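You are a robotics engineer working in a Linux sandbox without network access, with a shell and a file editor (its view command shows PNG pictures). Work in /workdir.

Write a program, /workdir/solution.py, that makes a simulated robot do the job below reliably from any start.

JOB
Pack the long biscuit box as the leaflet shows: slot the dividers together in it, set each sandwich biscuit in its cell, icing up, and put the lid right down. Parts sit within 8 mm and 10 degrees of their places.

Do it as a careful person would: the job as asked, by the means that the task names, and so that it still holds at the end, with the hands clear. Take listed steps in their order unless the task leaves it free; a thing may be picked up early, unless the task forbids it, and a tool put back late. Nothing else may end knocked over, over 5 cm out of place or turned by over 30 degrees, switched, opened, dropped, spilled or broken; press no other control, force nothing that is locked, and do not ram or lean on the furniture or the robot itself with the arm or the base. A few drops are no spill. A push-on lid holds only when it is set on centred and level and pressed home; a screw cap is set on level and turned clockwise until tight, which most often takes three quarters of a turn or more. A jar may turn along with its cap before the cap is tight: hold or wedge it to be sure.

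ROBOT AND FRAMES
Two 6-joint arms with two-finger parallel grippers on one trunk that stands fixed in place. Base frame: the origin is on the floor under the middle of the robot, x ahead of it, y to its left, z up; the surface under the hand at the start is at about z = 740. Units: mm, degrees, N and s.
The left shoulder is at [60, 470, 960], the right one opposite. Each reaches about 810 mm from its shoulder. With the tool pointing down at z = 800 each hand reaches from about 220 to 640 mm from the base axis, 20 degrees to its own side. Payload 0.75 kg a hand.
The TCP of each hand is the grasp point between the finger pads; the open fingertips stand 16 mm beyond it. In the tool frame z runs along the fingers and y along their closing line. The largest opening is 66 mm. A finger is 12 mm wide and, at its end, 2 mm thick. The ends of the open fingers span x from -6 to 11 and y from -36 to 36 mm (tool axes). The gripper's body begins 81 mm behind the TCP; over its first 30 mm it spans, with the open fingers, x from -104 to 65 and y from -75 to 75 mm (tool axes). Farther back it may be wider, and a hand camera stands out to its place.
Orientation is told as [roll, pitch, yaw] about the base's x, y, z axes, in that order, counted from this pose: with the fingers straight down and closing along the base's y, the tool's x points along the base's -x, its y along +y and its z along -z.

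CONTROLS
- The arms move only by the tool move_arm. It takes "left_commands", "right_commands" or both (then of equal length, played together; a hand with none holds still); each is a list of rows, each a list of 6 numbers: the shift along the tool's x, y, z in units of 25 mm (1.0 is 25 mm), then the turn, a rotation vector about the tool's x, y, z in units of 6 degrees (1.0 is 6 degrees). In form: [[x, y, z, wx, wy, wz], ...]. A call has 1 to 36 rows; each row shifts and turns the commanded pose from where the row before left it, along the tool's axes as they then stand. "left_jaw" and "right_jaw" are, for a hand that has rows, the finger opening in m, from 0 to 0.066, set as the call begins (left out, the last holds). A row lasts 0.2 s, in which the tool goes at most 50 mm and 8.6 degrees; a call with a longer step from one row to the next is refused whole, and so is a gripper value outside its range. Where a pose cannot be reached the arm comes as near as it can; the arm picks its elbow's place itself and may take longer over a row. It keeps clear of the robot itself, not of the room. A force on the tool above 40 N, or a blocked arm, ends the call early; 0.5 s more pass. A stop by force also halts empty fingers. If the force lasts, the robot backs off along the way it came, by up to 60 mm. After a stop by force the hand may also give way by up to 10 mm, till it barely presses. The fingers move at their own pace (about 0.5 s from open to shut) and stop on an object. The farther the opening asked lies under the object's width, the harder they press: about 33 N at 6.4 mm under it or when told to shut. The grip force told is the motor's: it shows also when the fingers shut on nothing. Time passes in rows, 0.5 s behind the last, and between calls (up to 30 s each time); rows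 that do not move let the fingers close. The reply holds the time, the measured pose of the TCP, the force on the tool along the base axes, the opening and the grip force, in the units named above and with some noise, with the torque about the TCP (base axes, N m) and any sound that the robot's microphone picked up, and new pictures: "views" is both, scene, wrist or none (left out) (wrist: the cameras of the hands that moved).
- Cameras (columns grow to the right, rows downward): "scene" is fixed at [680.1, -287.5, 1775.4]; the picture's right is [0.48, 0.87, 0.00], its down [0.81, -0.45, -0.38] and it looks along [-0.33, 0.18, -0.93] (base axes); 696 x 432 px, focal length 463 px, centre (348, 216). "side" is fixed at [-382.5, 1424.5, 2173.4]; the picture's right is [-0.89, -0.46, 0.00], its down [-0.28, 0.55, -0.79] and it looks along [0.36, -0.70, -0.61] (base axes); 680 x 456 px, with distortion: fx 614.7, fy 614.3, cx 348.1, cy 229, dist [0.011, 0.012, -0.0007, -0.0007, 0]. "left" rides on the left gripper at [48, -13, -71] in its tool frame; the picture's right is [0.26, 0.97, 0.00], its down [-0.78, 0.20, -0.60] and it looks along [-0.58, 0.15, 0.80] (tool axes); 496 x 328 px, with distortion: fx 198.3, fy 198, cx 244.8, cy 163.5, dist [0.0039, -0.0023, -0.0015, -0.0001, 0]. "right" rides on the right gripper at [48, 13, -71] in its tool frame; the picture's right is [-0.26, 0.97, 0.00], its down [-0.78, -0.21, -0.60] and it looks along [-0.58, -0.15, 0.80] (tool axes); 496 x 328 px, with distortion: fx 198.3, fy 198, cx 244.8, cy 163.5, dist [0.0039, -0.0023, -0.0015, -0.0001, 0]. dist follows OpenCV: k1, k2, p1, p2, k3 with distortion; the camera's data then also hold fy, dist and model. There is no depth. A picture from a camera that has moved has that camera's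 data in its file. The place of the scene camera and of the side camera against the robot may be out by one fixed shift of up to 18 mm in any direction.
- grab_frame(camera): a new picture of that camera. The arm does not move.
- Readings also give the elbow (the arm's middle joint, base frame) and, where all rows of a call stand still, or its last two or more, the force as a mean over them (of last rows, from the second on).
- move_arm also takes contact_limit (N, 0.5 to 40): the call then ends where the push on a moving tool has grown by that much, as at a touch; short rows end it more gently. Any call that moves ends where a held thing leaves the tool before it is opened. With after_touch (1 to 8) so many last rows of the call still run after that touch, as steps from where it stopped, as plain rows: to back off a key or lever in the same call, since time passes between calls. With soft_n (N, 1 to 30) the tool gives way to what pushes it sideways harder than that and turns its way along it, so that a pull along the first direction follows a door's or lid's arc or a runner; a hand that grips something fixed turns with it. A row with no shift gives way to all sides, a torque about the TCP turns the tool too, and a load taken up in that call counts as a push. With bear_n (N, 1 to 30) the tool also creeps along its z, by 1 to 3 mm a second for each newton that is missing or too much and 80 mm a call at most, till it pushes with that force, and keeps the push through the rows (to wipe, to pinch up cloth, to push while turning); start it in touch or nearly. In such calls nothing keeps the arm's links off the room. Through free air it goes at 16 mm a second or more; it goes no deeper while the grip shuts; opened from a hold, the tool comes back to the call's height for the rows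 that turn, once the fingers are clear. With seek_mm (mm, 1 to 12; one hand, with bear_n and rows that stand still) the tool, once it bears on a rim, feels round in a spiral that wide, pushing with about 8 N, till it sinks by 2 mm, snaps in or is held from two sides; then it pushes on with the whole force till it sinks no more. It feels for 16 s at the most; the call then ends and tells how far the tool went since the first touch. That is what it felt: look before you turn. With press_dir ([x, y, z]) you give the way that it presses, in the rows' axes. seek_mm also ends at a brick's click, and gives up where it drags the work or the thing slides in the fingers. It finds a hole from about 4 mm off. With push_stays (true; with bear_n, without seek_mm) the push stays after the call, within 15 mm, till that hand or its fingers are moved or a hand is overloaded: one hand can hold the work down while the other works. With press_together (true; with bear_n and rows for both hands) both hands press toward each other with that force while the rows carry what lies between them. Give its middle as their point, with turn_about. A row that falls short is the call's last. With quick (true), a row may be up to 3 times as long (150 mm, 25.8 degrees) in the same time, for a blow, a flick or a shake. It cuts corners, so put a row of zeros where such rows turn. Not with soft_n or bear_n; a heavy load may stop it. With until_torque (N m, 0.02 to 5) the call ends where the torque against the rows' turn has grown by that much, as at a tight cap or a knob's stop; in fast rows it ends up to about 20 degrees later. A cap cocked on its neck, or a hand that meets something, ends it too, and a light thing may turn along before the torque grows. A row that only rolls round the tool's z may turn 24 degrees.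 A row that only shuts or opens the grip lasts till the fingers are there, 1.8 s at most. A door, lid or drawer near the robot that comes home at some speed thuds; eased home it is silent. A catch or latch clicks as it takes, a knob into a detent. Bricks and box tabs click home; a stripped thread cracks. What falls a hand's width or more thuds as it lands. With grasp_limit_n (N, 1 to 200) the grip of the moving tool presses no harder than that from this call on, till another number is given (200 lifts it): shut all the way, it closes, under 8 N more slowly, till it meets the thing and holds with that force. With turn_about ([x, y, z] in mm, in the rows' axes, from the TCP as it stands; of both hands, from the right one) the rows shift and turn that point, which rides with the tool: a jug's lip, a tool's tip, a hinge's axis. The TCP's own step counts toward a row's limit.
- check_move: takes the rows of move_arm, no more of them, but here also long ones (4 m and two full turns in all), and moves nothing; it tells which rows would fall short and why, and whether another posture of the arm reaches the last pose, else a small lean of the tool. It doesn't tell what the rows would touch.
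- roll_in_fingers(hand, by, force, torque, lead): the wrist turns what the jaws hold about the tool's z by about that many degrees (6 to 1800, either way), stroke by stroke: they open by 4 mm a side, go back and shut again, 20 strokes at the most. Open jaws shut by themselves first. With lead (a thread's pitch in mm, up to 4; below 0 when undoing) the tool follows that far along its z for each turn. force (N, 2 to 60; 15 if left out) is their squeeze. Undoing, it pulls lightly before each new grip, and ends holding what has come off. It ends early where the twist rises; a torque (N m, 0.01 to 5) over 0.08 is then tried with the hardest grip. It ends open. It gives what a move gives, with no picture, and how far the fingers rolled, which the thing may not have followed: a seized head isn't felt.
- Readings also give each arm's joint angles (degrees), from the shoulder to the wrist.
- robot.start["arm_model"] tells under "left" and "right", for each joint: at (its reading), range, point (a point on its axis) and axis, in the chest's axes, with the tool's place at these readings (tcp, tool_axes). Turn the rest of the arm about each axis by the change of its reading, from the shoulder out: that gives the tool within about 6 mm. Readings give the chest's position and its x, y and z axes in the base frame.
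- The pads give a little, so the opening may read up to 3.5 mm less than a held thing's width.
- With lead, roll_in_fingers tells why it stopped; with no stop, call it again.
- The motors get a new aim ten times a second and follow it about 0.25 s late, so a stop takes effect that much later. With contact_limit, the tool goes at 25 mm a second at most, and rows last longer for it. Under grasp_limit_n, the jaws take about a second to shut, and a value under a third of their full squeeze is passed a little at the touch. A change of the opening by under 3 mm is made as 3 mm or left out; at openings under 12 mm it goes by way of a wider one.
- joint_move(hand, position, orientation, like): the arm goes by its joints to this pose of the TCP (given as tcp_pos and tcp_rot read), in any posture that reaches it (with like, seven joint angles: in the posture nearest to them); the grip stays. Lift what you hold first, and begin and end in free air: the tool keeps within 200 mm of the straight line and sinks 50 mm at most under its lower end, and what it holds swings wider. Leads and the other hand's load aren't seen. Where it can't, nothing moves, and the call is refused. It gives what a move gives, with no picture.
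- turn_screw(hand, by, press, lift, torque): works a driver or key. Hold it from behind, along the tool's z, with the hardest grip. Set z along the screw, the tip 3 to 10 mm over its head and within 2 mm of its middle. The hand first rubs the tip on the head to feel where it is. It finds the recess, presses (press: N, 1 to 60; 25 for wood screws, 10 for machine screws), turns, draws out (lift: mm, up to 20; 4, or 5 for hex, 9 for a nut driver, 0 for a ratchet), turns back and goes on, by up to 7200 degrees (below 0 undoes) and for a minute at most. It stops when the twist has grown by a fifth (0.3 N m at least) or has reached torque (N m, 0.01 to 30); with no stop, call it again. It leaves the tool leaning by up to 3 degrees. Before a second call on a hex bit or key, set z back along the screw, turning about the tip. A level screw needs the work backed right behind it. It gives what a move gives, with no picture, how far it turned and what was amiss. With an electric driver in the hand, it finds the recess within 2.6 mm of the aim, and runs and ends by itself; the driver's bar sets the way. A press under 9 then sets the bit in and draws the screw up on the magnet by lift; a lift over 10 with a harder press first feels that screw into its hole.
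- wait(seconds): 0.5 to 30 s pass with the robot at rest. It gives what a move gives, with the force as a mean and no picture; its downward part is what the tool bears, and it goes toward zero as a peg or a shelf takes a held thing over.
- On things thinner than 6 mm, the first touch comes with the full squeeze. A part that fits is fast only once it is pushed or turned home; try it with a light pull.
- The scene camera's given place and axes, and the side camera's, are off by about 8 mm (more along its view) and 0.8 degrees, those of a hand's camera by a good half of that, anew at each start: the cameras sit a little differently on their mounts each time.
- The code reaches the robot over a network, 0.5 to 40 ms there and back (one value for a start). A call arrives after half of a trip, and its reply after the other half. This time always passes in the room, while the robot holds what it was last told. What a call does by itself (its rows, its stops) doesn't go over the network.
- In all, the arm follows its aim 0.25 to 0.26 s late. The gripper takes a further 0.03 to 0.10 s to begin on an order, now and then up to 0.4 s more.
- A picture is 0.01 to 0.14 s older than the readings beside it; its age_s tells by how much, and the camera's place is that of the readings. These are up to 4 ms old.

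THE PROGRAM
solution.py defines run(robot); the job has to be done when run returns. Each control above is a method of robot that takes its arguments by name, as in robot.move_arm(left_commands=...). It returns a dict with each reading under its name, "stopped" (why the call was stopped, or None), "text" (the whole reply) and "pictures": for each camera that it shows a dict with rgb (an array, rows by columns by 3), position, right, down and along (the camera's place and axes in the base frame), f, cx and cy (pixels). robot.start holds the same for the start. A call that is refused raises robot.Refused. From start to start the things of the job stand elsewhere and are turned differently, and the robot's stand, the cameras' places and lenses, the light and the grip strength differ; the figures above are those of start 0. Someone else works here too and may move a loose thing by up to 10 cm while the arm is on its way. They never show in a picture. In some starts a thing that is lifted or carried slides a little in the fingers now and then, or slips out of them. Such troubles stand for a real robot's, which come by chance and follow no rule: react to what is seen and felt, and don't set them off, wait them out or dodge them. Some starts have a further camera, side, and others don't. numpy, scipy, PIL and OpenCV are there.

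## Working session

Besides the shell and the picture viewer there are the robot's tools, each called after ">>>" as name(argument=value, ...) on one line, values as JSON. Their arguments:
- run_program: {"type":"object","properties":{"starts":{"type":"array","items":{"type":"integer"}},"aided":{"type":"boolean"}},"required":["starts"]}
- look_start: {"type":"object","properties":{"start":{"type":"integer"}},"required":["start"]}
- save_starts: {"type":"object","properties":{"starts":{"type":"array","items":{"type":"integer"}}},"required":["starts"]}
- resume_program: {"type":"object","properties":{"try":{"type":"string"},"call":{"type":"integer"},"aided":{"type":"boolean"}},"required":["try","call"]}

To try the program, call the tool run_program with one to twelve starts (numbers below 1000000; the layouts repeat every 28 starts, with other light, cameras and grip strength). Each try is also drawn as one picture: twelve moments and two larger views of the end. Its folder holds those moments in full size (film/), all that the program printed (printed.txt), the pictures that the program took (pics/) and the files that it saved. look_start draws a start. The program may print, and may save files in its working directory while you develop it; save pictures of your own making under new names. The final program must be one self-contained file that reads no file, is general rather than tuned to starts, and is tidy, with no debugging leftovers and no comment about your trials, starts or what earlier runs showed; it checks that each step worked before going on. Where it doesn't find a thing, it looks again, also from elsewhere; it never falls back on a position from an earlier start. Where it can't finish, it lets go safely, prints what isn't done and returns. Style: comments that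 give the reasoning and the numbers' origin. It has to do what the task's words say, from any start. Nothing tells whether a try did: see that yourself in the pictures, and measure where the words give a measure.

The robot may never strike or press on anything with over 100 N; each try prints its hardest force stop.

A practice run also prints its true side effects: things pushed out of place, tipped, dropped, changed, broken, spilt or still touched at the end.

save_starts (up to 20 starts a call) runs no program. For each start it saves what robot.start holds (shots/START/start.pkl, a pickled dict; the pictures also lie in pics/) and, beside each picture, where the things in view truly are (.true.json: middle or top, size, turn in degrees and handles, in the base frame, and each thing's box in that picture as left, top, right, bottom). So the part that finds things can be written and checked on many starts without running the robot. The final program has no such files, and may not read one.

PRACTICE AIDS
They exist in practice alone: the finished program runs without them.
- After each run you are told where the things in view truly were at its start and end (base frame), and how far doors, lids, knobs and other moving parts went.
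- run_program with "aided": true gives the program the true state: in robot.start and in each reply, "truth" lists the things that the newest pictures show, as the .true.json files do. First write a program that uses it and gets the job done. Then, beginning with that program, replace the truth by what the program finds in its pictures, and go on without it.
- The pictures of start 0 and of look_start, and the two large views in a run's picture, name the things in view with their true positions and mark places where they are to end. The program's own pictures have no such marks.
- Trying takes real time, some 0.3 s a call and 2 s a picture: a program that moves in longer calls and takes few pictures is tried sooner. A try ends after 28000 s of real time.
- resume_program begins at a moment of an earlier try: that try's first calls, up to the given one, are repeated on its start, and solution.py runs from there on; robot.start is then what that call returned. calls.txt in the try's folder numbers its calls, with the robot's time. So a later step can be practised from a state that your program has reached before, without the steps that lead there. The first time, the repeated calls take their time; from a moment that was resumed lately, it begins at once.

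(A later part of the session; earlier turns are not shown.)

>>> run_program(starts=[212,213,214,215,216,217,218,219,220,221,222,223])

```text
start 212: the program ran to its end; ended at 1104 s after 592 calls; force stops 0; side effects: none; picture: runs/068_start212/film.png
truly, at the start (base frame, mm): long biscuit box middle [429.0, -136.0, 757.0], turned -94.0 degrees; long divider middle [416.0, -474.0, 759.0], turned -83.0 degrees; short divider middle [535.0, -383.0, 759.0], turned 7.0 degrees; short divider middle [542.0, -433.0, 759.0], turned 7.0 degrees; short divider middle [548.0, -482.0, 759.0], turned 7.0 degrees; short divider middle [554.0, -532.0, 759.0], turned 7.0 degrees; heart sandwich biscuit middle [472.0, 80.0, 754.0], turned -79.0 degrees; flower sandwich biscuit middle [383.0, 197.0, 754.0], turned -79.0 degrees; round sandwich biscuit middle [589.0, 169.0, 754.0], turned -79.0 degrees; heart sandwich biscuit middle [448.0, 209.0, 754.0], turned -79.0 degrees; flower sandwich biscuit middle [537.0, 92.0, 754.0], turned -79.0 degrees; flower sandwich biscuit middle [395.0, 132.0, 754.0], turned -79.0 degrees; heart sandwich biscuit middle [512.0, 222.0, 754.0], turned -79.0 degrees; round sandwich biscuit middle [602.0, 104.0, 754.0], turned -79.0 degrees; flower sandwich biscuit middle [460.0, 144.0, 754.0], turned -79.0 degrees; heart sandwich biscuit middle [407.0, 67.0, 754.0], turned -79.0 degrees
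truly, at the end (base frame, mm): long biscuit box middle [433.0, -131.0, 757.0], turned -94.0 degrees; long divider middle [434.0, -131.0, 757.0], turned 86.0 degrees; short divider middle [436.0, -105.0, 757.0], turned -3.0 degrees; short divider middle [429.0, -208.0, 757.0], turned -3.0 degrees; short divider middle [432.0, -157.0, 757.0], turned -4.0 degrees; short divider middle [439.0, -53.0, 757.0], turned -4.0 degrees; heart sandwich biscuit middle [408.0, -81.0, 754.0], turned -102.0 degrees; flower sandwich biscuit middle [451.0, -235.0, 754.0], turned -94.0 degrees; round sandwich biscuit middle [461.0, -131.0, 754.0], turned -92.0 degrees; heart sandwich biscuit middle [401.0, -232.0, 754.0], turned -93.0 degrees; flower sandwich biscuit middle [460.0, -81.0, 754.0], turned -93.0 degrees; flower sandwich biscuit middle [404.0, -182.0, 754.0], turned -94.0 degrees; heart sandwich biscuit middle [453.0, -183.0, 754.0], turned -93.0 degrees; round sandwich biscuit middle [407.0, -131.0, 754.0], turned -94.0 degrees; flower sandwich biscuit middle [414.0, -25.0, 754.0], turned -94.0 degrees; heart sandwich biscuit middle [465.0, -29.0, 754.0], turned -94.0 degrees
Trouble: the flower isn't where it was.
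The box is packed and its lid is down.

start 213: the program ran to its end; ended at 989 s after 539 calls; force stops 0; side effects: none; picture: runs/068_start213/film.png
truly, at the start (base frame, mm): long biscuit box middle [430.0, 6.0, 757.0], turned -93.0 degrees; long divider middle [359.0, -345.0, 759.0], turned -105.0 degrees; short divider middle [520.0, -249.0, 759.0], turned -8.0 degrees; short divider middle [513.0, -298.0, 759.0], turned -8.0 degrees; short divider middle [506.0, -348.0, 759.0], turned -8.0 degrees; short divider middle [499.0, -397.0, 759.0], turned -8.0 degrees; heart sandwich biscuit middle [440.0, 224.0, 754.0], turned -97.0 degrees; flower sandwich biscuit middle [389.0, 362.0, 754.0], turned -97.0 degrees; round sandwich biscuit middle [578.0, 274.0, 754.0], turned -97.0 degrees; heart sandwich biscuit middle [455.0, 355.0, 754.0], turned -97.0 degrees; flower sandwich biscuit middle [505.0, 216.0, 754.0], turned -97.0 degrees; flower sandwich biscuit middle [382.0, 297.0, 754.0], turned -97.0 degrees; heart sandwich biscuit middle [520.0, 347.0, 754.0], turned -97.0 degrees; round sandwich biscuit middle [571.0, 208.0, 754.0], turned -97.0 degrees; flower sandwich biscuit middle [447.0, 289.0, 754.0], turned -97.0 degrees; heart sandwich biscuit middle [374.0, 231.0, 754.0], turned -97.0 degrees
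truly, at the end (base frame, mm): long biscuit box middle [399.0, 2.0, 757.0], turned -80.0 degrees; long divider middle [399.0, 2.0, 757.0], turned -80.0 degrees; short divider middle [412.0, -75.0, 757.0], turned 10.0 degrees; short divider middle [386.0, 79.0, 757.0], turned 8.0 degrees; short divider middle [403.0, -24.0, 757.0], turned 9.0 degrees; short divider middle [395.0, 28.0, 757.0], turned 4.0 degrees; heart sandwich biscuit middle [388.0, -106.0, 754.0], turned -80.0 degrees; flower sandwich biscuit middle [415.0, 57.0, 754.0], turned -81.0 degrees; round sandwich biscuit middle [424.0, 7.0, 754.0], turned -80.0 degrees; heart sandwich biscuit middle [406.0, 107.0, 754.0], turned -82.0 degrees; flower sandwich biscuit middle [382.0, -54.0, 754.0], turned -81.0 degrees; flower sandwich biscuit middle [355.0, 99.0, 754.0], turned -79.0 degrees; heart sandwich biscuit middle [431.0, -45.0, 754.0], turned -82.0 degrees; round sandwich biscuit middle [373.0, 1.0, 754.0], turned -80.0 degrees; flower sandwich biscuit middle [441.0, -96.0, 754.0], turned -80.0 degrees; heart sandwich biscuit middle [361.0, 50.0, 754.0], turned -81.0 degrees
Trouble: the flower isn't where it was.
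The box is packed and its lid is down.

start 214: the program ran to its end; ended at 1073 s after 589 calls; force stops 0; side effects: none; picture: runs/068_start214/film.png
truly, at the start (base frame, mm): long biscuit box middle [438.0, -24.0, 757.0], turned -91.0 degrees; long divider middle [365.0, -400.0, 759.0], turned -107.0 degrees; short divider middle [541.0, -317.0, 759.0], turned -6.0 degrees; short divider middle [535.0, -367.0, 759.0], turned -6.0 degrees; short divider middle [530.0, -417.0, 759.0], turned -6.0 degrees; short divider middle [524.0, -466.0, 759.0], turned -6.0 degrees; heart sandwich biscuit middle [441.0, 181.0, 754.0], turned -92.0 degrees; flower sandwich biscuit middle [381.0, 315.0, 754.0], turned -92.0 degrees; round sandwich biscuit middle [576.0, 242.0, 754.0], turned -92.0 degrees; heart sandwich biscuit middle [446.0, 313.0, 754.0], turned -92.0 degrees; flower sandwich biscuit middle [507.0, 178.0, 754.0], turned -92.0 degrees; flower sandwich biscuit middle [378.0, 249.0, 754.0], turned -92.0 degrees; heart sandwich biscuit middle [512.0, 310.0, 754.0], turned -92.0 degrees; round sandwich biscuit middle [573.0, 176.0, 754.0], turned -92.0 degrees; flower sandwich biscuit middle [444.0, 247.0, 754.0], turned -92.0 degrees; heart sandwich biscuit middle [375.0, 184.0, 754.0], turned -92.0 degrees
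truly, at the end (base frame, mm): long biscuit box middle [417.0, -23.0, 757.0], turned -82.0 degrees; long divider middle [416.0, -22.0, 757.0], turned -81.0 degrees; short divider middle [405.0, 54.0, 757.0], turned 5.0 degrees; short divider middle [420.0, -48.0, 757.0], turned 9.0 degrees; short divider middle [413.0, 3.0, 757.0], turned 6.0 degrees; short divider middle [428.0, -100.0, 757.0], turned 8.0 degrees; heart sandwich biscuit middle [405.0, -130.0, 754.0], turned -81.0 degrees; flower sandwich biscuit middle [434.0, 35.0, 754.0], turned -82.0 degrees; round sandwich biscuit middle [444.0, -18.0, 754.0], turned -82.0 degrees; heart sandwich biscuit middle [427.0, 84.0, 754.0], turned -82.0 degrees; flower sandwich biscuit middle [399.0, -80.0, 754.0], turned -81.0 degrees; flower sandwich biscuit middle [376.0, 76.0, 754.0], turned -81.0 degrees; heart sandwich biscuit middle [448.0, -70.0, 754.0], turned -83.0 degrees; round sandwich biscuit middle [393.0, -25.0, 754.0], turned -85.0 degrees; flower sandwich biscuit middle [456.0, -122.0, 754.0], turned -81.0 degrees; heart sandwich biscuit middle [384.0, 24.0, 754.0], turned -82.0 degrees
Trouble: the flower has slipped out of the fingers.
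The box is packed and its lid is down.

start 215: the program ran to its end; ended at 1009 s after 540 calls; force stops 0; side effects: none; picture: runs/068_start215/film.png
truly, at the start (base frame, mm): long biscuit box middle [332.0, -125.0, 757.0], turned -90.0 degrees; long divider middle [260.0, -418.0, 759.0], turned 62.0 degrees; short divider middle [425.0, -389.0, 759.0], turned -13.0 degrees; short divider middle [413.0, -438.0, 759.0], turned -13.0 degrees; short divider middle [402.0, -486.0, 759.0], turned -13.0 degrees; short divider middle [390.0, -535.0, 759.0], turned -13.0 degrees; heart sandwich biscuit middle [348.0, 102.0, 754.0], turned -85.0 degrees; flower sandwich biscuit middle [271.0, 227.0, 754.0], turned -85.0 degrees; round sandwich biscuit middle [474.0, 179.0, 754.0], turned -85.0 degrees; heart sandwich biscuit middle [336.0, 233.0, 754.0], turned -85.0 degrees; flower sandwich biscuit middle [414.0, 108.0, 754.0], turned -85.0 degrees; flower sandwich biscuit middle [277.0, 161.0, 754.0], turned -85.0 degrees; heart sandwich biscuit middle [402.0, 239.0, 754.0], turned -85.0 degrees; round sandwich biscuit middle [480.0, 114.0, 754.0], turned -85.0 degrees; flower sandwich biscuit middle [342.0, 167.0, 754.0], turned -85.0 degrees; heart sandwich biscuit middle [283.0, 96.0, 754.0], turned -85.0 degrees
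truly, at the end (base frame, mm): long biscuit box middle [336.0, -116.0, 757.0], turned -90.0 degrees; long divider middle [336.0, -116.0, 757.0], turned -90.0 degrees; short divider middle [335.0, -194.0, 757.0], turned -2.0 degrees; short divider middle [335.0, -142.0, 757.0], turned -1.0 degrees; short divider middle [336.0, -38.0, 757.0], turned -2.0 degrees; short divider middle [336.0, -90.0, 757.0], turned 0.0 degrees; heart sandwich biscuit middle [308.0, -218.0, 754.0], turned -90.0 degrees; flower sandwich biscuit middle [309.0, -12.0, 754.0], turned -90.0 degrees; round sandwich biscuit middle [311.0, -115.0, 754.0], turned -90.0 degrees; heart sandwich biscuit middle [308.0, -63.0, 754.0], turned -91.0 degrees; flower sandwich biscuit middle [361.0, -64.0, 754.0], turned -90.0 degrees; flower sandwich biscuit middle [361.0, -219.0, 754.0], turned -91.0 degrees; heart sandwich biscuit middle [359.0, -168.0, 754.0], turned -92.0 degrees; round sandwich biscuit middle [362.0, -116.0, 754.0], turned -90.0 degrees; flower sandwich biscuit middle [308.0, -167.0, 754.0], turned -91.0 degrees; heart sandwich biscuit middle [362.0, -14.0, 754.0], turned -90.0 degrees
The box is packed and its lid is down.

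start 216: the program ran to its end; ended at 894 s after 503 calls; force stops 0; side effects: none; picture: runs/068_start216/film.png
truly, at the start (base frame, mm): long biscuit box middle [391.0, -104.0, 757.0], turned -82.0 degrees; long divider middle [357.0, -459.0, 759.0], turned -70.0 degrees; short divider middle [454.0, -344.0, 759.0], turned 20.0 degrees; short divider middle [471.0, -391.0, 759.0], turned 20.0 degrees; short divider middle [488.0, -438.0, 759.0], turned 20.0 degrees; short divider middle [505.0, -485.0, 759.0], turned 20.0 degrees; heart sandwich biscuit middle [388.0, 106.0, 754.0], turned -93.0 degrees; flower sandwich biscuit middle [329.0, 241.0, 754.0], turned -93.0 degrees; round sandwich biscuit middle [523.0, 166.0, 754.0], turned -93.0 degrees; heart sandwich biscuit middle [395.0, 238.0, 754.0], turned -93.0 degrees; flower sandwich biscuit middle [454.0, 103.0, 754.0], turned -93.0 degrees; flower sandwich biscuit middle [325.0, 175.0, 754.0], turned -93.0 degrees; heart sandwich biscuit middle [460.0, 235.0, 754.0], turned -93.0 degrees; round sandwich biscuit middle [520.0, 100.0, 754.0], turned -93.0 degrees; flower sandwich biscuit middle [391.0, 172.0, 754.0], turned -93.0 degrees; heart sandwich biscuit middle [322.0, 109.0, 754.0], turned -93.0 degrees
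truly, at the end (base frame, mm): long biscuit box middle [396.0, -94.0, 757.0], turned -82.0 degrees; long divider middle [397.0, -93.0, 757.0], turned 98.0 degrees; short divider middle [407.0, -170.0, 757.0], turned 7.0 degrees; short divider middle [400.0, -119.0, 757.0], turned 7.0 degrees; short divider middle [386.0, -16.0, 757.0], turned 6.0 degrees; short divider middle [393.0, -67.0, 757.0], turned 8.0 degrees; heart sandwich biscuit middle [428.0, -142.0, 754.0], turned -82.0 degrees; flower sandwich biscuit middle [434.0, -192.0, 754.0], turned -82.0 degrees; round sandwich biscuit middle [424.0, -91.0, 754.0], turned -82.0 degrees; heart sandwich biscuit middle [384.0, -199.0, 754.0], turned -81.0 degrees; flower sandwich biscuit middle [416.0, -40.0, 754.0], turned -83.0 degrees; flower sandwich biscuit middle [355.0, 4.0, 754.0], turned -82.0 degrees; heart sandwich biscuit middle [361.0, -45.0, 754.0], turned -82.0 degrees; round sandwich biscuit middle [371.0, -97.0, 754.0], turned -82.0 degrees; flower sandwich biscuit middle [374.0, -149.0, 754.0], turned -82.0 degrees; heart sandwich biscuit middle [409.0, 14.0, 754.0], turned -81.0 degrees
The box is packed and its lid is down.

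start 217: the program ran to its end; ended at 954 s after 531 calls; force stops 0; side effects: none; picture: runs/068_start217/film.png
truly, at the start (base frame, mm): long biscuit box middle [440.0, -85.0, 757.0], turned -89.0 degrees; long divider middle [418.0, -381.0, 759.0], turned -91.0 degrees; short divider middle [550.0, -309.0, 759.0], turned -1.0 degrees; short divider middle [549.0, -359.0, 759.0], turned -1.0 degrees; short divider middle [548.0, -409.0, 759.0], turned -1.0 degrees; short divider middle [546.0, -459.0, 759.0], turned -1.0 degrees; heart sandwich biscuit middle [445.0, 165.0, 754.0], turned -81.0 degrees; flower sandwich biscuit middle [359.0, 285.0, 754.0], turned -81.0 degrees; round sandwich biscuit middle [565.0, 250.0, 754.0], turned -81.0 degrees; heart sandwich biscuit middle [425.0, 295.0, 754.0], turned -81.0 degrees; flower sandwich biscuit middle [510.0, 174.0, 754.0], turned -81.0 degrees; flower sandwich biscuit middle [369.0, 220.0, 754.0], turned -81.0 degrees; heart sandwich biscuit middle [490.0, 305.0, 754.0], turned -81.0 degrees; round sandwich biscuit middle [575.0, 184.0, 754.0], turned -81.0 degrees; flower sandwich biscuit middle [435.0, 230.0, 754.0], turned -81.0 degrees; heart sandwich biscuit middle [379.0, 155.0, 754.0], turned -81.0 degrees
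truly, at the end (base frame, mm): long biscuit box middle [437.0, -107.0, 757.0], turned -87.0 degrees; long divider middle [438.0, -106.0, 757.0], turned -87.0 degrees; short divider middle [442.0, -184.0, 757.0], turned 2.0 degrees; short divider middle [439.0, -132.0, 757.0], turned 2.0 degrees; short divider middle [437.0, -80.0, 757.0], turned 3.0 degrees; short divider middle [434.0, -28.0, 757.0], turned -3.0 degrees; heart sandwich biscuit middle [406.0, -52.0, 754.0], turned -88.0 degrees; flower sandwich biscuit middle [466.0, -207.0, 754.0], turned -88.0 degrees; round sandwich biscuit middle [466.0, -102.0, 754.0], turned -87.0 degrees; heart sandwich biscuit middle [465.0, -157.0, 754.0], turned -90.0 degrees; flower sandwich biscuit middle [460.0, -51.0, 754.0], turned -88.0 degrees; flower sandwich biscuit middle [412.0, -157.0, 754.0], turned -87.0 degrees; heart sandwich biscuit middle [459.0, -1.0, 754.0], turned -89.0 degrees; round sandwich biscuit middle [413.0, -106.0, 754.0], turned -88.0 degrees; flower sandwich biscuit middle [406.0, -3.0, 754.0], turned -87.0 degrees; heart sandwich biscuit middle [414.0, -210.0, 754.0], turned -87.0 degrees
Trouble: the lid has been moved.
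The box is packed and its lid is down.

start 218: the program ran to its end; ended at 983 s after 535 calls; force stops 0; side effects: none; picture: runs/068_start218/film.png
truly, at the start (base frame, mm): long biscuit box middle [360.0, -50.0, 757.0], turned -93.0 degrees; long divider middle [368.0, -363.0, 759.0], turned -88.0 degrees; short divider middle [495.0, -283.0, 759.0], turned 2.0 degrees; short divider middle [497.0, -333.0, 759.0], turned 2.0 degrees; short divider middle [499.0, -383.0, 759.0], turned 2.0 degrees; short divider middle [501.0, -433.0, 759.0], turned 2.0 degrees; heart sandwich biscuit middle [398.0, 181.0, 754.0], turned -91.0 degrees; flower sandwich biscuit middle [335.0, 314.0, 754.0], turned -91.0 degrees; round sandwich biscuit middle [531.0, 243.0, 754.0], turned -91.0 degrees; heart sandwich biscuit middle [401.0, 313.0, 754.0], turned -91.0 degrees; flower sandwich biscuit middle [464.0, 179.0, 754.0], turned -91.0 degrees; flower sandwich biscuit middle [333.0, 248.0, 754.0], turned -91.0 degrees; heart sandwich biscuit middle [467.0, 311.0, 754.0], turned -91.0 degrees; round sandwich biscuit middle [530.0, 177.0, 754.0], turned -91.0 degrees; flower sandwich biscuit middle [399.0, 247.0, 754.0], turned -91.0 degrees; heart sandwich biscuit middle [332.0, 182.0, 754.0], turned -91.0 degrees
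truly, at the end (base frame, mm): long biscuit box middle [361.0, -43.0, 757.0], turned -93.0 degrees; long divider middle [362.0, -43.0, 757.0], turned -93.0 degrees; short divider middle [358.0, -120.0, 757.0], turned -3.0 degrees; short divider middle [361.0, -69.0, 757.0], turned -2.0 degrees; short divider middle [363.0, -17.0, 757.0], turned -3.0 degrees; short divider middle [365.0, 35.0, 757.0], turned -6.0 degrees; heart sandwich biscuit middle [337.0, 12.0, 754.0], turned -93.0 degrees; flower sandwich biscuit middle [382.0, -145.0, 754.0], turned -92.0 degrees; round sandwich biscuit middle [387.0, -43.0, 754.0], turned -93.0 degrees; heart sandwich biscuit middle [390.0, 61.0, 754.0], turned -93.0 degrees; flower sandwich biscuit middle [333.0, -89.0, 754.0], turned -93.0 degrees; flower sandwich biscuit middle [387.0, 10.0, 754.0], turned -93.0 degrees; heart sandwich biscuit middle [383.0, -98.0, 754.0], turned -95.0 degrees; round sandwich biscuit middle [335.0, -40.0, 754.0], turned -93.0 degrees; flower sandwich biscuit middle [340.0, 61.0, 754.0], turned -93.0 degrees; heart sandwich biscuit middle [330.0, -147.0, 754.0], turned -92.0 degrees
Trouble: the long divider has been moved.
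Trouble: no short divider is to be seen.
The box is packed and its lid is down.

start 219: the program ran to its end; ended at 1195 s after 656 calls; force stops 0; side effects: none; picture: runs/068_start219/film.png
truly, at the start (base frame, mm): long biscuit box middle [426.0, -170.0, 757.0], turned -100.0 degrees; long divider middle [373.0, -557.0, 759.0], turned -97.0 degrees; short divider middle [528.0, -403.0, 759.0], turned 7.0 degrees; short divider middle [534.0, -453.0, 759.0], turned 7.0 degrees; short divider middle [540.0, -503.0, 759.0], turned 7.0 degrees; short divider middle [546.0, -552.0, 759.0], turned 7.0 degrees; heart sandwich biscuit middle [427.0, 63.0, 754.0], turned -94.0 degrees; flower sandwich biscuit middle [371.0, 200.0, 754.0], turned -94.0 degrees; round sandwich biscuit middle [563.0, 120.0, 754.0], turned -94.0 degrees; heart sandwich biscuit middle [437.0, 195.0, 754.0], turned -94.0 degrees; flower sandwich biscuit middle [493.0, 59.0, 754.0], turned -94.0 degrees; flower sandwich biscuit middle [366.0, 134.0, 754.0], turned -94.0 degrees; heart sandwich biscuit middle [502.0, 190.0, 754.0], turned -94.0 degrees; round sandwich biscuit middle [559.0, 54.0, 754.0], turned -94.0 degrees; flower sandwich biscuit middle [432.0, 129.0, 754.0], turned -94.0 degrees; heart sandwich biscuit middle [361.0, 68.0, 754.0], turned -94.0 degrees
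truly, at the end (base frame, mm): long biscuit box middle [430.0, -162.0, 757.0], turned -101.0 degrees; long divider middle [429.0, -161.0, 757.0], turned 79.0 degrees; short divider middle [415.0, -238.0, 757.0], turned -11.0 degrees; short divider middle [434.0, -135.0, 757.0], turned -11.0 degrees; short divider middle [425.0, -186.0, 757.0], turned -11.0 degrees; short divider middle [443.0, -84.0, 757.0], turned -11.0 degrees; heart sandwich biscuit middle [444.0, -218.0, 754.0], turned -100.0 degrees; flower sandwich biscuit middle [466.0, -116.0, 754.0], turned -100.0 degrees; round sandwich biscuit middle [455.0, -166.0, 754.0], turned -100.0 degrees; heart sandwich biscuit middle [261.0, -176.0, 758.0], turned -125.0 degrees; flower sandwich biscuit middle [394.0, -206.0, 754.0], turned -100.0 degrees; flower sandwich biscuit middle [422.0, -52.0, 754.0], turned -99.0 degrees; heart sandwich biscuit middle [413.0, -108.0, 754.0], turned -102.0 degrees; round sandwich biscuit middle [403.0, -157.0, 754.0], turned -100.0 degrees; flower sandwich biscuit middle [436.0, -267.0, 754.0], turned -100.0 degrees; heart sandwich biscuit middle [475.0, -62.0, 754.0], turned -99.0 degrees
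Trouble: the right arm can't reach [494.  51. 774.].
Trouble: the heart has slipped out of the fingers.
Trouble: the heart isn't where it was.
Trouble: no heart is to be seen.
Trouble: no heart is to be seen.
Trouble: no heart is to be seen.
Trouble: no heart is to be seen.
Not done. Still to be packed: heart, lid.

start 220: the program ran to its end; ended at 1044 s after 573 calls; force stops 0; side effects: none; picture: runs/068_start220/film.png
truly, at the start (base frame, mm): long biscuit box middle [428.0, -60.0, 757.0], turned -79.0 degrees; long divider middle [377.0, -368.0, 759.0], turned -96.0 degrees; short divider middle [515.0, -308.0, 759.0], turned -6.0 degrees; short divider middle [509.0, -358.0, 759.0], turned -6.0 degrees; short divider middle [504.0, -407.0, 759.0], turned -6.0 degrees; short divider middle [498.0, -457.0, 759.0], turned -6.0 degrees; heart sandwich biscuit middle [468.0, 159.0, 754.0], turned -89.0 degrees; flower sandwich biscuit middle [400.0, 290.0, 754.0], turned -89.0 degrees; round sandwich biscuit middle [599.0, 226.0, 754.0], turned -89.0 degrees; heart sandwich biscuit middle [466.0, 291.0, 754.0], turned -89.0 degrees; flower sandwich biscuit middle [534.0, 159.0, 754.0], turned -89.0 degrees; flower sandwich biscuit middle [401.0, 224.0, 754.0], turned -89.0 degrees; heart sandwich biscuit middle [532.0, 291.0, 754.0], turned -89.0 degrees; round sandwich biscuit middle [600.0, 160.0, 754.0], turned -89.0 degrees; flower sandwich biscuit middle [467.0, 224.0, 754.0], turned -89.0 degrees; heart sandwich biscuit middle [402.0, 158.0, 754.0], turned -89.0 degrees
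truly, at the end (base frame, mm): long biscuit box middle [431.0, -54.0, 757.0], turned -79.0 degrees; long divider middle [430.0, -55.0, 757.0], turned -79.0 degrees; short divider middle [446.0, -131.0, 757.0], turned 12.0 degrees; short divider middle [415.0, 22.0, 757.0], turned 11.0 degrees; short divider middle [435.0, -81.0, 757.0], turned 12.0 degrees; short divider middle [425.0, -29.0, 757.0], turned 11.0 degrees; heart sandwich biscuit middle [394.0, -9.0, 754.0], turned -80.0 degrees; flower sandwich biscuit middle [476.0, -150.0, 754.0], turned -78.0 degrees; round sandwich biscuit middle [457.0, -48.0, 754.0], turned -109.0 degrees; heart sandwich biscuit middle [436.0, 53.0, 754.0], turned -78.0 degrees; flower sandwich biscuit middle [414.0, -111.0, 754.0], turned -78.0 degrees; flower sandwich biscuit middle [385.0, 40.0, 754.0], turned -78.0 degrees; heart sandwich biscuit middle [466.0, -102.0, 754.0], turned -79.0 degrees; round sandwich biscuit middle [405.0, -61.0, 754.0], turned -72.0 degrees; flower sandwich biscuit middle [443.0, 4.0, 754.0], turned -79.0 degrees; heart sandwich biscuit middle [424.0, -163.0, 754.0], turned -78.0 degrees
The box is packed and its lid is down.

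start 221: the program ran to its end; ended at 712 s after 404 calls; force stops 0; side effects: none; picture: runs/068_start221/film.png
truly, at the start (base frame, mm): long biscuit box middle [357.0, -115.0, 757.0], turned -94.0 degrees; long divider middle [366.0, -447.0, 759.0], turned 105.0 degrees; short divider middle [504.0, -373.0, 759.0], turned 2.0 degrees; short divider middle [506.0, -423.0, 759.0], turned 2.0 degrees; short divider middle [508.0, -473.0, 759.0], turned 2.0 degrees; short divider middle [510.0, -523.0, 759.0], turned 2.0 degrees; heart sandwich biscuit middle [399.0, 127.0, 754.0], turned -93.0 degrees; flower sandwich biscuit middle [340.0, 262.0, 754.0], turned -93.0 degrees; round sandwich biscuit middle [534.0, 187.0, 754.0], turned -93.0 degrees; heart sandwich biscuit middle [406.0, 259.0, 754.0], turned -93.0 degrees; flower sandwich biscuit middle [465.0, 124.0, 754.0], turned -93.0 degrees; flower sandwich biscuit middle [336.0, 197.0, 754.0], turned -93.0 degrees; heart sandwich biscuit middle [472.0, 256.0, 754.0], turned -93.0 degrees; round sandwich biscuit middle [531.0, 121.0, 754.0], turned -93.0 degrees; flower sandwich biscuit middle [402.0, 193.0, 754.0], turned -93.0 degrees; heart sandwich biscuit middle [333.0, 131.0, 754.0], turned -93.0 degrees
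truly, at the end (base frame, mm): long biscuit box middle [358.0, -111.0, 757.0], turned -93.0 degrees; long divider middle [357.0, -112.0, 757.0], turned -93.0 degrees; short divider middle [358.0, -86.0, 757.0], turned 2.0 degrees; short divider middle [356.0, -138.0, 757.0], turned -4.0 degrees; short divider middle [353.0, -190.0, 757.0], turned -4.0 degrees; short divider middle [361.0, -34.0, 757.0], turned -3.0 degrees; heart sandwich biscuit middle [399.0, 127.0, 754.0], turned -93.0 degrees; flower sandwich biscuit middle [249.0, -90.0, 750.0], turned -104.0 degrees; round sandwich biscuit middle [385.0, -112.0, 754.0], turned -93.0 degrees; heart sandwich biscuit middle [388.0, -8.0, 754.0], turned -92.0 degrees; flower sandwich biscuit middle [386.0, -62.0, 754.0], turned -94.0 degrees; flower sandwich biscuit middle [336.0, 197.0, 754.0], turned -93.0 degrees; heart sandwich biscuit middle [472.0, 256.0, 754.0], turned -93.0 degrees; round sandwich biscuit middle [531.0, 121.0, 754.0], turned -93.0 degrees; flower sandwich biscuit middle [399.0, 186.0, 754.0], turned -91.0 degrees; heart sandwich biscuit middle [379.0, -165.0, 754.0], turned -91.0 degrees
Trouble: the flower has slipped out of the fingers.
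Trouble: no flower is to be seen.
Trouble: no flower is to be seen.
Trouble: no flower is to be seen.
Trouble: no flower is to be seen.
Trouble: no flower is to be seen.
Not done. Still to be packed: flower, flower, heart, round biscuit, flower, heart, lid.

start 222: the program ran to its end; ended at 252 s after 112 calls; force stops 0; side effects: none; picture: runs/068_start222/film.png
truly, at the start (base frame, mm): long biscuit box middle [411.0, -118.0, 757.0], turned -109.0 degrees; long divider middle [400.0, -470.0, 759.0], turned 89.0 degrees; short divider middle [548.0, -374.0, 759.0], turned -4.0 degrees; short divider middle [544.0, -424.0, 759.0], turned -4.0 degrees; short divider middle [541.0, -474.0, 759.0], turned -4.0 degrees; short divider middle [537.0, -524.0, 759.0], turned -4.0 degrees; heart sandwich biscuit middle [475.0, 120.0, 754.0], turned -73.0 degrees; flower sandwich biscuit middle [374.0, 227.0, 754.0], turned -73.0 degrees; round sandwich biscuit middle [583.0, 221.0, 754.0], turned -73.0 degrees; heart sandwich biscuit middle [437.0, 246.0, 754.0], turned -73.0 degrees; flower sandwich biscuit middle [539.0, 139.0, 754.0], turned -73.0 degrees; flower sandwich biscuit middle [393.0, 164.0, 754.0], turned -73.0 degrees; heart sandwich biscuit middle [501.0, 265.0, 754.0], turned -73.0 degrees; round sandwich biscuit middle [602.0, 158.0, 754.0], turned -73.0 degrees; flower sandwich biscuit middle [456.0, 183.0, 754.0], turned -73.0 degrees; heart sandwich biscuit middle [412.0, 101.0, 754.0], turned -73.0 degrees
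truly, at the end (base frame, mm): long biscuit box middle [419.0, 137.0, 757.0], turned -96.0 degrees; long divider middle [401.0, -471.0, 759.0], turned 89.0 degrees; short divider middle [548.0, -374.0, 759.0], turned -4.0 degrees; short divider middle [544.0, -424.0, 759.0], turned -4.0 degrees; short divider middle [541.0, -474.0, 759.0], turned -4.0 degrees; short divider middle [537.0, -524.0, 759.0], turned -4.0 degrees; heart sandwich biscuit middle [472.0, 306.0, 754.0], turned -96.0 degrees; flower sandwich biscuit middle [419.0, 444.0, 754.0], turned -95.0 degrees; round sandwich biscuit middle [610.0, 359.0, 754.0], turned -96.0 degrees; heart sandwich biscuit middle [485.0, 437.0, 754.0], turned -96.0 degrees; flower sandwich biscuit middle [538.0, 300.0, 754.0], turned -96.0 degrees; flower sandwich biscuit middle [413.0, 378.0, 754.0], turned -95.0 degrees; heart sandwich biscuit middle [551.0, 431.0, 754.0], turned -96.0 degrees; round sandwich biscuit middle [603.0, 293.0, 754.0], turned -96.0 degrees; flower sandwich biscuit middle [478.0, 372.0, 754.0], turned -96.0 degrees; heart sandwich biscuit middle [406.0, 312.0, 754.0], turned -96.0 degrees
Trouble: the box isn't to be seen.
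Trouble: the box isn't to be seen.
Trouble: the box isn't to be seen.
Trouble: the box isn't to be seen.
Trouble: the box isn't to be seen.
Trouble: the box isn't to be seen.
Not done. Still to be packed: long divider, short divider, short divider, short divider, short divider, heart, flower, round biscuit, heart, flower, flower, heart, round biscuit, flower, heart, lid.

start 223: the program ran to its end; ended at 918 s after 518 calls; force stops 0; side effects: none; picture: runs/068_start223/film.png
truly, at the start (base frame, mm): long biscuit box middle [361.0, -107.0, 757.0], turned -93.0 degrees; long divider middle [342.0, -412.0, 759.0], turned -89.0 degrees; short divider middle [470.0, -334.0, 759.0], turned 1.0 degrees; short divider middle [471.0, -384.0, 759.0], turned 1.0 degrees; short divider middle [472.0, -434.0, 759.0], turned 1.0 degrees; short divider middle [473.0, -484.0, 759.0], turned 1.0 degrees; heart sandwich biscuit middle [385.0, 103.0, 754.0], turned -87.0 degrees; flower sandwich biscuit middle [311.0, 231.0, 754.0], turned -87.0 degrees; round sandwich biscuit middle [513.0, 176.0, 754.0], turned -87.0 degrees; heart sandwich biscuit middle [377.0, 234.0, 754.0], turned -87.0 degrees; flower sandwich biscuit middle [451.0, 106.0, 754.0], turned -87.0 degrees; flower sandwich biscuit middle [315.0, 165.0, 754.0], turned -87.0 degrees; heart sandwich biscuit middle [443.0, 238.0, 754.0], turned -87.0 degrees; round sandwich biscuit middle [517.0, 110.0, 754.0], turned -87.0 degrees; flower sandwich biscuit middle [381.0, 168.0, 754.0], turned -87.0 degrees; heart sandwich biscuit middle [319.0, 99.0, 754.0], turned -87.0 degrees
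truly, at the end (base frame, mm): long biscuit box middle [359.0, -95.0, 757.0], turned -92.0 degrees; long divider middle [359.0, -94.0, 757.0], turned -92.0 degrees; short divider middle [356.0, -172.0, 757.0], turned -3.0 degrees; short divider middle [358.0, -120.0, 757.0], turned -2.0 degrees; short divider middle [360.0, -68.0, 757.0], turned -3.0 degrees; short divider middle [362.0, -16.0, 757.0], turned -9.0 degrees; heart sandwich biscuit middle [330.0, -195.0, 754.0], turned -91.0 degrees; flower sandwich biscuit middle [382.0, -199.0, 754.0], turned -92.0 degrees; round sandwich biscuit middle [335.0, -95.0, 754.0], turned -92.0 degrees; heart sandwich biscuit middle [334.0, -40.0, 754.0], turned -93.0 degrees; flower sandwich biscuit middle [331.0, -147.0, 754.0], turned -91.0 degrees; flower sandwich biscuit middle [386.0, -44.0, 754.0], turned -92.0 degrees; heart sandwich biscuit middle [389.0, 12.0, 754.0], turned -91.0 degrees; round sandwich biscuit middle [387.0, -98.0, 754.0], turned -91.0 degrees; flower sandwich biscuit middle [337.0, 10.0, 754.0], turned -92.0 degrees; heart sandwich biscuit middle [382.0, -147.0, 754.0], turned -92.0 degrees
Trouble: the heart isn't where it was.
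The box is packed and its lid is down.
```

```bash
cd /workdir && for s in 214 219 221; do n=$(grep -n 'TROUBLE.*slipped' runs/068_start$s/log.txt | head -1 | cut -d: -f1); sed -n "$((n-7)),$((n+16))p" runs/068_start$s/log.txt | cut -c1-130 | sed 's/ sag .*//; s/ off \[.*//'; echo ======; done; head -90 runs/068_start222/log.txt | cut -c1-130 | sed 's/ sag .*//'
```

```text
      -> flower [367.2 254.5 744.0] yaw -1.52 tilt 0.00 0.00
      mv l by [ -4.43  -2.76 -16.61] err [ 2.23 -0.06  0.32] str 377
      mv l by [-2.23  0.06 -0.32] err [ 0.78  0.04 -0.46] str 377
      mv l by [ -0.78  -0.04 -15.54] err [ 0.02  1.19 -0.31] str 377
shut left 34.1 0.9 (1.0,) [364.6 255.0 754.1] yaw -91.44 tilt -0.49 0.48
PLAY STOPPED stopped in row 6 (left hand): the held thing left the tool; the commanded pose is now the measured one []
      mv l by [ 0.    0.   46.96] err [-0.42  1.98 -3.97] str 380
TROUBLE the flower has slipped out of the fingers
      mv l by [-42.43  18.36 138.77] err [-1.55  0.93 -2.33] str 380
look 67 left t=722.9 open 65.7 sq 0.0 [319.4 275.7 932.3] yaw -19.97 tilt 0.09 0.88
   fit 211 locate flower m70 s0.97 pic 67 
      -> flower [360.1 255.5 744.1] yaw -1.19 tilt 0.00 0.00
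      mv l by [  40.12  -22.48 -143.74] err [-0.34 -0.84  0.52] str 373
look 68 left t=727.9 open 65.7 sq 0.1 [359.9 252.8 789.2] yaw -91.07 tilt -0.01 0.17
   fit 212 locate flower m69 s0.96 pic 68 
      -> flower [362.1 254.7 743.5] yaw -0.90 tilt 0.00 0.00
      mv l by [  0.85   1.49 -18.44] err [-1.48  0.38 -0.35] str 373
      mv l by [ 1.48 -0.38  0.35] err [ 1.42 -1.14 -0.25] str 373
      mv l by [-1.42  1.14  0.25] err [0.7  0.24 0.04] str 373
      mv l by [ -0.7   -0.24 -16.04] err [ 0.5  -0.83 -0.05] str 372
shut left 33.8 1.2 (1.0,) [361.8 254.7 754.3] yaw -91.10 tilt -0.24 0.30
      mv l by [ 0.    0.   46.71] err [ 0.96  1.23 -0.21] str 377
      mv l by [   6.04 -176.     -0.29] err [-0.88  1.75 -1.61] str 501
look 69 left t=770.4 open 33.8 sq 0.7 [367.9 82.4 797.9] yaw -81.58 tilt -0.01 0.56
======
      mv r by [  1.03   1.47 -17.17] err [-0.63  0.87  0.26] str 527
      mv r by [ 0.63 -0.87 -0.26] err [-0.53  0.57  0.06] str 527
      mv r by [  0.53  -0.57 -16.06] err [ 0.59  0.58 -0.25] str 526
shut right 34.2 0.2 (1.0,) [313.2 -10.6 748.5] yaw -18.80 tilt -0.28 0.03
      mv r by [ 0.    0.   52.44] err [-0.15  1.13  1.88] str 529
PLAY STOPPED stopped in row 7 (right hand): the held thing left the tool; the commanded pose is now the measured one []
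      mv r by [  77.25 -247.41   -2.41] err [-31.39 100.39   1.57] str 397
TROUBLE the heart has slipped out of the fingers
      mv r by [-45.82  12.03 133.82] err [-0.72 -1.5  -1.89] str 457
look 99 right t=978.7 open 66.1 sq 0.0 [313.1 -145.4 933.5] yaw -20.03 tilt -0.54 -0.03
   fit 289 locate heart m31 s0.43 pic 99 
   fit 290 locate heart m19 s0.70 pic 99 
   fit 291 locate heart m30 s0.42 pic 99 
   fit 292 locate heart m35 s0.49 pic 99 
   fit 293 locate heart m33 s0.46 pic 99 
   fit 294 locate heart m22 s0.43 pic 99 
      mv r by [  6.07 -39.42   2.09] err [ 0.23 -0.02 -0.78] str 431
look 100 right t=982.9 open 66.1 sq 0.1 [319.3 -185.1 934.6] yaw 34.93 tilt -0.19 0.05
   fit 295 locate heart m26 s0.62 pic 100 
   fit 296 locate heart m24 s0.33 pic 100 
   fit 297 locate heart m34 s0.47 pic 100 
   fit 298 locate heart m40 s0.62 pic 100 
      mv r by [22.74 49.67  4.22] err [-0.98 -0.27 -1.45] str 474
look 101 right t=988.2 open 66.1 sq 0.0 [341.2 -135.6 937.4] yaw -59.58 tilt -0.14 4.89
======
      mv r by [ 0.68 -1.14 -0.58] err [-0.72  2.09  0.8 ] str 496
      mv r by [ 0.72 -2.09 -0.8 ] err [ 0.26 -0.23 -0.53] str 496
      mv r by [ -0.26   0.23 -15.47] err [0.51 0.45 1.09] str 496
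shut right 31.7 1.9 (1.0,) [262.0 -17.3 751.9] yaw 59.54 tilt 0.03 -0.12
      mv r by [ 0.    0.   49.04] err [-0.66 -1.14 -0.67] str 499
PLAY STOPPED stopped in row 7 (right hand): the held thing left the tool; the commanded pose is now the measured one []
      mv r by [ 117.01 -193.23    0.12] err [-35.31  63.24   1.13] str 414
TROUBLE the flower has slipped out of the fingers
      mv r by [-45.07  -1.7  134.  ] err [-1.41 -1.31 -2.16] str 443
look 63 right t=512.0 open 65.9 sq 0.1 [296.5 -151.4 934.4] yaw 0.20 tilt -0.22 0.13
      mv r by [ 20.57 -35.39   1.27] err [-0.39  0.01  0.14] str 429
look 64 right t=515.8 open 65.9 sq 0.0 [316.7 -186.8 935.8] yaw 54.79 tilt 0.02 -0.35
      mv r by [-8.2  65.44 -0.2 ] err [-0.84 -0.57 -1.76] str 470
look 65 right t=520.8 open 65.9 sq 0.0 [307.7 -121.9 933.9] yaw -40.12 tilt -0.52 0.02
      mv r by [-72.41  -8.14   1.74] err [-0.21  0.91  0.14] str 429
look 66 right t=524.0 open 65.9 sq 0.0 [235.0 -129.2 935.9] yaw 0.17 tilt 0.30 0.18
      mv r by [140.31  -0.84  -0.24] err [-0.87 -0.9  -2.17] str 503
look 67 right t=526.5 open 65.9 sq 0.1 [374.7 -131.0 933.5] yaw 0.08 tilt 0.02 -0.11
      mv r by [-154.21  165.07   -2.57] err [-1.21  0.44 -0.48] str 552
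look 68 right t=529.5 open 65.9 sq 0.0 [219.3 34.6 930.6] yaw 14.81 tilt -0.11 -4.81
      mv r by [110.05  -8.88 -13.21] err [-0.35 -0.02  0.18] str 553
look 69 right t=531.9 open 65.9 sq 0.1 [329.1 25.8 917.7] yaw 14.97 tilt 0.06 -14.86
      mv r by [ 152.87 -155.83    7.21] err [-0.42 -0.41 -1.  ] str 544
look 70 right t=534.6 open 65.9 sq 0.1 [481.7 -130.4 923.9] yaw 0.03 tilt -0.20 -9.87
======
      mv r by [ 55.99 308.57  -1.39] err [ 0.07 -2.03 -4.12] str 503
look 1 right t=6.7 open 65.9 sq 0.1 [375.6 -131.7 931.6] yaw 0.10 tilt -0.30 0.30
   fit 1 locate box m413 s0.91 pic 1 
      -> box [407.4 -112.4 740.0] yaw -18.55 tilt 0.00 0.00 off [-0.1  -0.29 -0.17  2.47  0.77  0.02]
      mv r by [ 16.14  14.92 -31.66] err [ 1.28 -0.34 -1.14] str 509
look 2 right t=9.5 open 65.9 sq 0.0 [385.9 -112.4 902.2] yaw -0.01 tilt 0.10 -0.15
   fit 2 locate box m428 s0.92 pic 2 
      -> box [407.5 -112.3 740.0] yaw -18.69 tilt 0.00 0.00 off [-0.09 -0.29 -0.18  2.54  0.71  0.03]
      mv r by [ 19.1   62.35 -28.85] err [ 0.43 -1.62 -1.94] str 552
look 3 right t=11.9 open 65.9 sq 0.0 [405.5 -51.1 871.6] yaw -15.09 tilt -0.25 -5.03
   fit 3 locate box m415 s0.94 pic 3 
      -> box [407.3 -112.7 740.0] yaw -18.77 tilt 0.00 0.00 off [-0.06 -0.3  -0.21  2.53  0.67  0.19]
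      mv r by [ -27.2  -128.55    3.08] err [0.77 2.34 0.38] str 451
look 4 right t=15.8 open 65.9 sq 0.0 [378.9 -177.2 875.3] yaw 44.85 tilt -0.01 -0.16
   fit 4 locate box m312 s0.95 pic 4 
      -> box [407.4 -112.9 740.0] yaw -18.87 tilt 0.00 0.00 off [-0.03 -0.22 -0.33  2.17  1.19  0.4 ]
      mv r by [ -58.57 -261.21   66.02] err [-1.11  1.9  -0.11] str 329
      mv l by [   9.7  -485.78  -28.87] err [ 0.28  1.07 -4.15] str 558
look 5 left t=22.5 open 65.9 sq 0.0 [308.9 -66.0 904.5] yaw -24.87 tilt 0.19 -19.70
   fit 5 locate box m349 s0.82 pic 5 
      -> box [419.3 -115.8 740.0] yaw -19.72 tilt 0.00 0.00 off [-0.18 -0.22 -0.13  1.8  -0.58  0.44]
      mv l by [ 40.02 -10.35 -28.18] err [-0.41 -1.52  0.29] str 559
look 6 left t=25.4 open 65.9 sq 0.0 [353.9 -79.5 881.8] yaw -30.08 tilt -0.28 -24.98
   fit 6 locate box m376 s0.83 pic 6 
      -> box [419.8 -115.2 740.0] yaw -19.41 tilt 0.00 0.00 off [-0.18 -0.18 -0.08  1.73 -0.58  0.2 ]
      mv l by [ 52.7   54.19 -16.9 ] err [-0.62  0.99 -0.04] str 542
look 7 left t=27.8 open 65.9 sq 0.0 [405.7 -24.0 864.2] yaw -45.09 tilt -0.00 -19.87
   fit 7 locate box m334 s0.85 pic 7 
      -> box [420.4 -114.1 740.0] yaw -19.02 tilt 0.00 0.00 off [-0.16 -0.06 -0.08  2.11 -0.6  -0.25]
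      mv l by [-54.69 -99.04 -14.23] err [ 0.94  1.8  -2.76] str 547
look 8 left t=30.3 open 65.9 sq 0.1 [353.0 -121.2 846.7] yaw -44.97 tilt 0.20 -34.92
   fit 8 locate box m318 s0.80 pic 8 
      -> box [420.8 -113.2 740.0] yaw -18.65 tilt 0.00 0.00 off [-0.15 -0.31  0.17  1.56 -0.51 -0.37]
      mv l by [-43.38 544.4   94.13] err [ 1.74 -1.45  1.54] str 316
      mv r by [21.39  9.23 -5.57] err [-0.61 -0.75 -0.08] str 343
look 9 right t=36.8 open 65.9 sq 0.2 [340.3 -433.5 935.6] yaw -20.16 tilt -0.10 -0.03
   fit 9 locate long divider m219 s0.94 pic 9 
      -> long divider [399.0 -470.2 746.0] yaw -1.63 tilt 0.00 0.00 off [-0.9  -0.13 -0.23  2.23  0.88  0.4 ]
   fit 10 locate long divider m91 s0.46 pic 9 
   fit 11 locate long divider m92 s0.47 pic 9 
   fit 12 locate long divider m84 s0.42 pic 9 
      mv r by [  54.89 -135.38 -142.78] err [1.24 1.22 0.61] str 354
look 10 right t=43.9 open 65.9 sq 0.0 [397.4 -567.8 793.6] yaw 88.41 tilt 0.01 0.01
   fit 13 locate long divider m203 s0.93 pic 10 
      -> long divider [399.3 -468.9 746.1] yaw -1.43 tilt 0.00 0.00 off [-0.9  -0.04 -0.27  1.75  0.7   0.4 ]
      mv r by [ -1.16   1.99 -16.14] err [ 1.1  -1.25  0.5 ] str 352
      mv r by [-1.1   1.25 -0.5 ] err [-0.82 -0.27  0.52] str 352
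      mv r by [  0.82   0.27 -16.52] err [-0.27  0.11  0.59] str 351
shut right 0.8 33.5 (200.0,) [397.6 -567.1 760.5] yaw 88.52 tilt -0.01 -0.13
      mv r by [ 0.    0.   41.97] err [-0.14  0.12 -1.64] str 357
      mv r by [-19.38 348.4    3.55] err [ 0.28 -4.23 -1.03] str 410
look 11 right t=59.8 open 0.8 sq 33.2 [376.7 -221.7 804.9] yaw 68.84 tilt 0.64 0.26
   fit 14 <genexpr> long divider m56 s0.97 pic 11 [ 0.8   0.18  4.87 -0.02  3.94  0.06]
   fit 15 <genexpr> long divider m58 s1.00 pic 11 [ 0.66  0.06  5.9  -0.03  4.34  0.1 ]
   fit 16 locate box m0 s0.00 pic 11 
   fit 17 locate box m0 s0.00 pic 11 
   fit 18 locate box m0 s0.00 pic 11 
      mv r by [ 0.    0.   18.92] err [-1.28 -0.21 -1.37] str 413
      mv r by [ -1.2  103.78  94.15] err [-0.76 -1.2  -1.4 ] str 503
look 12 right t=66.7 open 0.8 sq 33.2 [373.4 -119.2 915.4] yaw -0.06 tilt -0.15 0.28
   fit 19 locate box m46 s0.12 pic 12 
   fit 20 locate box m47 s0.11 pic 12 
   fit 21 locate box m39 s0.11 pic 12 
      mv r by [ 12.14 -26.14   1.23] err [-1.16  2.39 -0.31] str 492
look 13 right t=71.3 open 0.8 sq 32.8 [384.4 -143.0 916.3] yaw 44.98 tilt -0.00 -0.18
   fit 22 locate box m0 s0.00 pic 13 
   fit 23 locate box m30 s0.11 pic 13 
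   fit 24 locate box m30 s0.11 pic 13 
      mv r by [-5.06 44.21  0.31] err [-1.2  -0.31 -1.13] str 520
look 14 right t=76.8 open 0.8 sq 32.9 [378.2 -99.1 915.5] yaw -29.96 tilt -0.41 0.20
   fit 25 locate box m41 s0.17 pic 14 
   fit 26 locate box m35 s0.13 pic 14 
   fit 27 locate box m43 s0.18 pic 14 
      mv r by [ 66.04 -19.05   1.13] err [-2.21  0.69 -0.53] str 550
look 15 right t=80.8 open 0.8 sq 32.6 [442.1 -117.4 916.2] yaw -0.00 tilt -0.13 0.02
   fit 28 locate box m20 s0.09 pic 15 
   fit 29 locate box m24 s0.13 pic 15 
   fit 30 locate box m78 s0.21 pic 15 
      mv r by [-137.89   -0.69    0.43] err [2.24 1.86 1.78] str 463
look 16 right t=85.0 open 0.8 sq 33.0 [306.4 -116.3 918.4] yaw 0.10 tilt 0.19 0.05
   fit 31 locate box m32 s0.12 pic 16 
   fit 32 locate box m37 s0.14 pic 16 
   fit 33 locate box m45 s0.16 pic 16 
   fit 34 locate box m156 s0.46 pic 16 
   fit 35 locate box m164 s0.46 pic 16 
   fit 36 locate box m176 s0.52 pic 16 
TROUBLE the box isn't to be seen
      mv r by [  72.06 -101.9  -109.08] err [0.05 3.06 2.01] str 399
look 17 right t=90.7 open 0.8 sq 33.3 [378.5 -215.3 811.1] yaw 68.82 tilt 0.01 -4.48
   fit 37 <genexpr> long divider m59 s1.00 pic 17 [ 0.18 -0.03  1.08 -0.08  4.24  0.13]
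```

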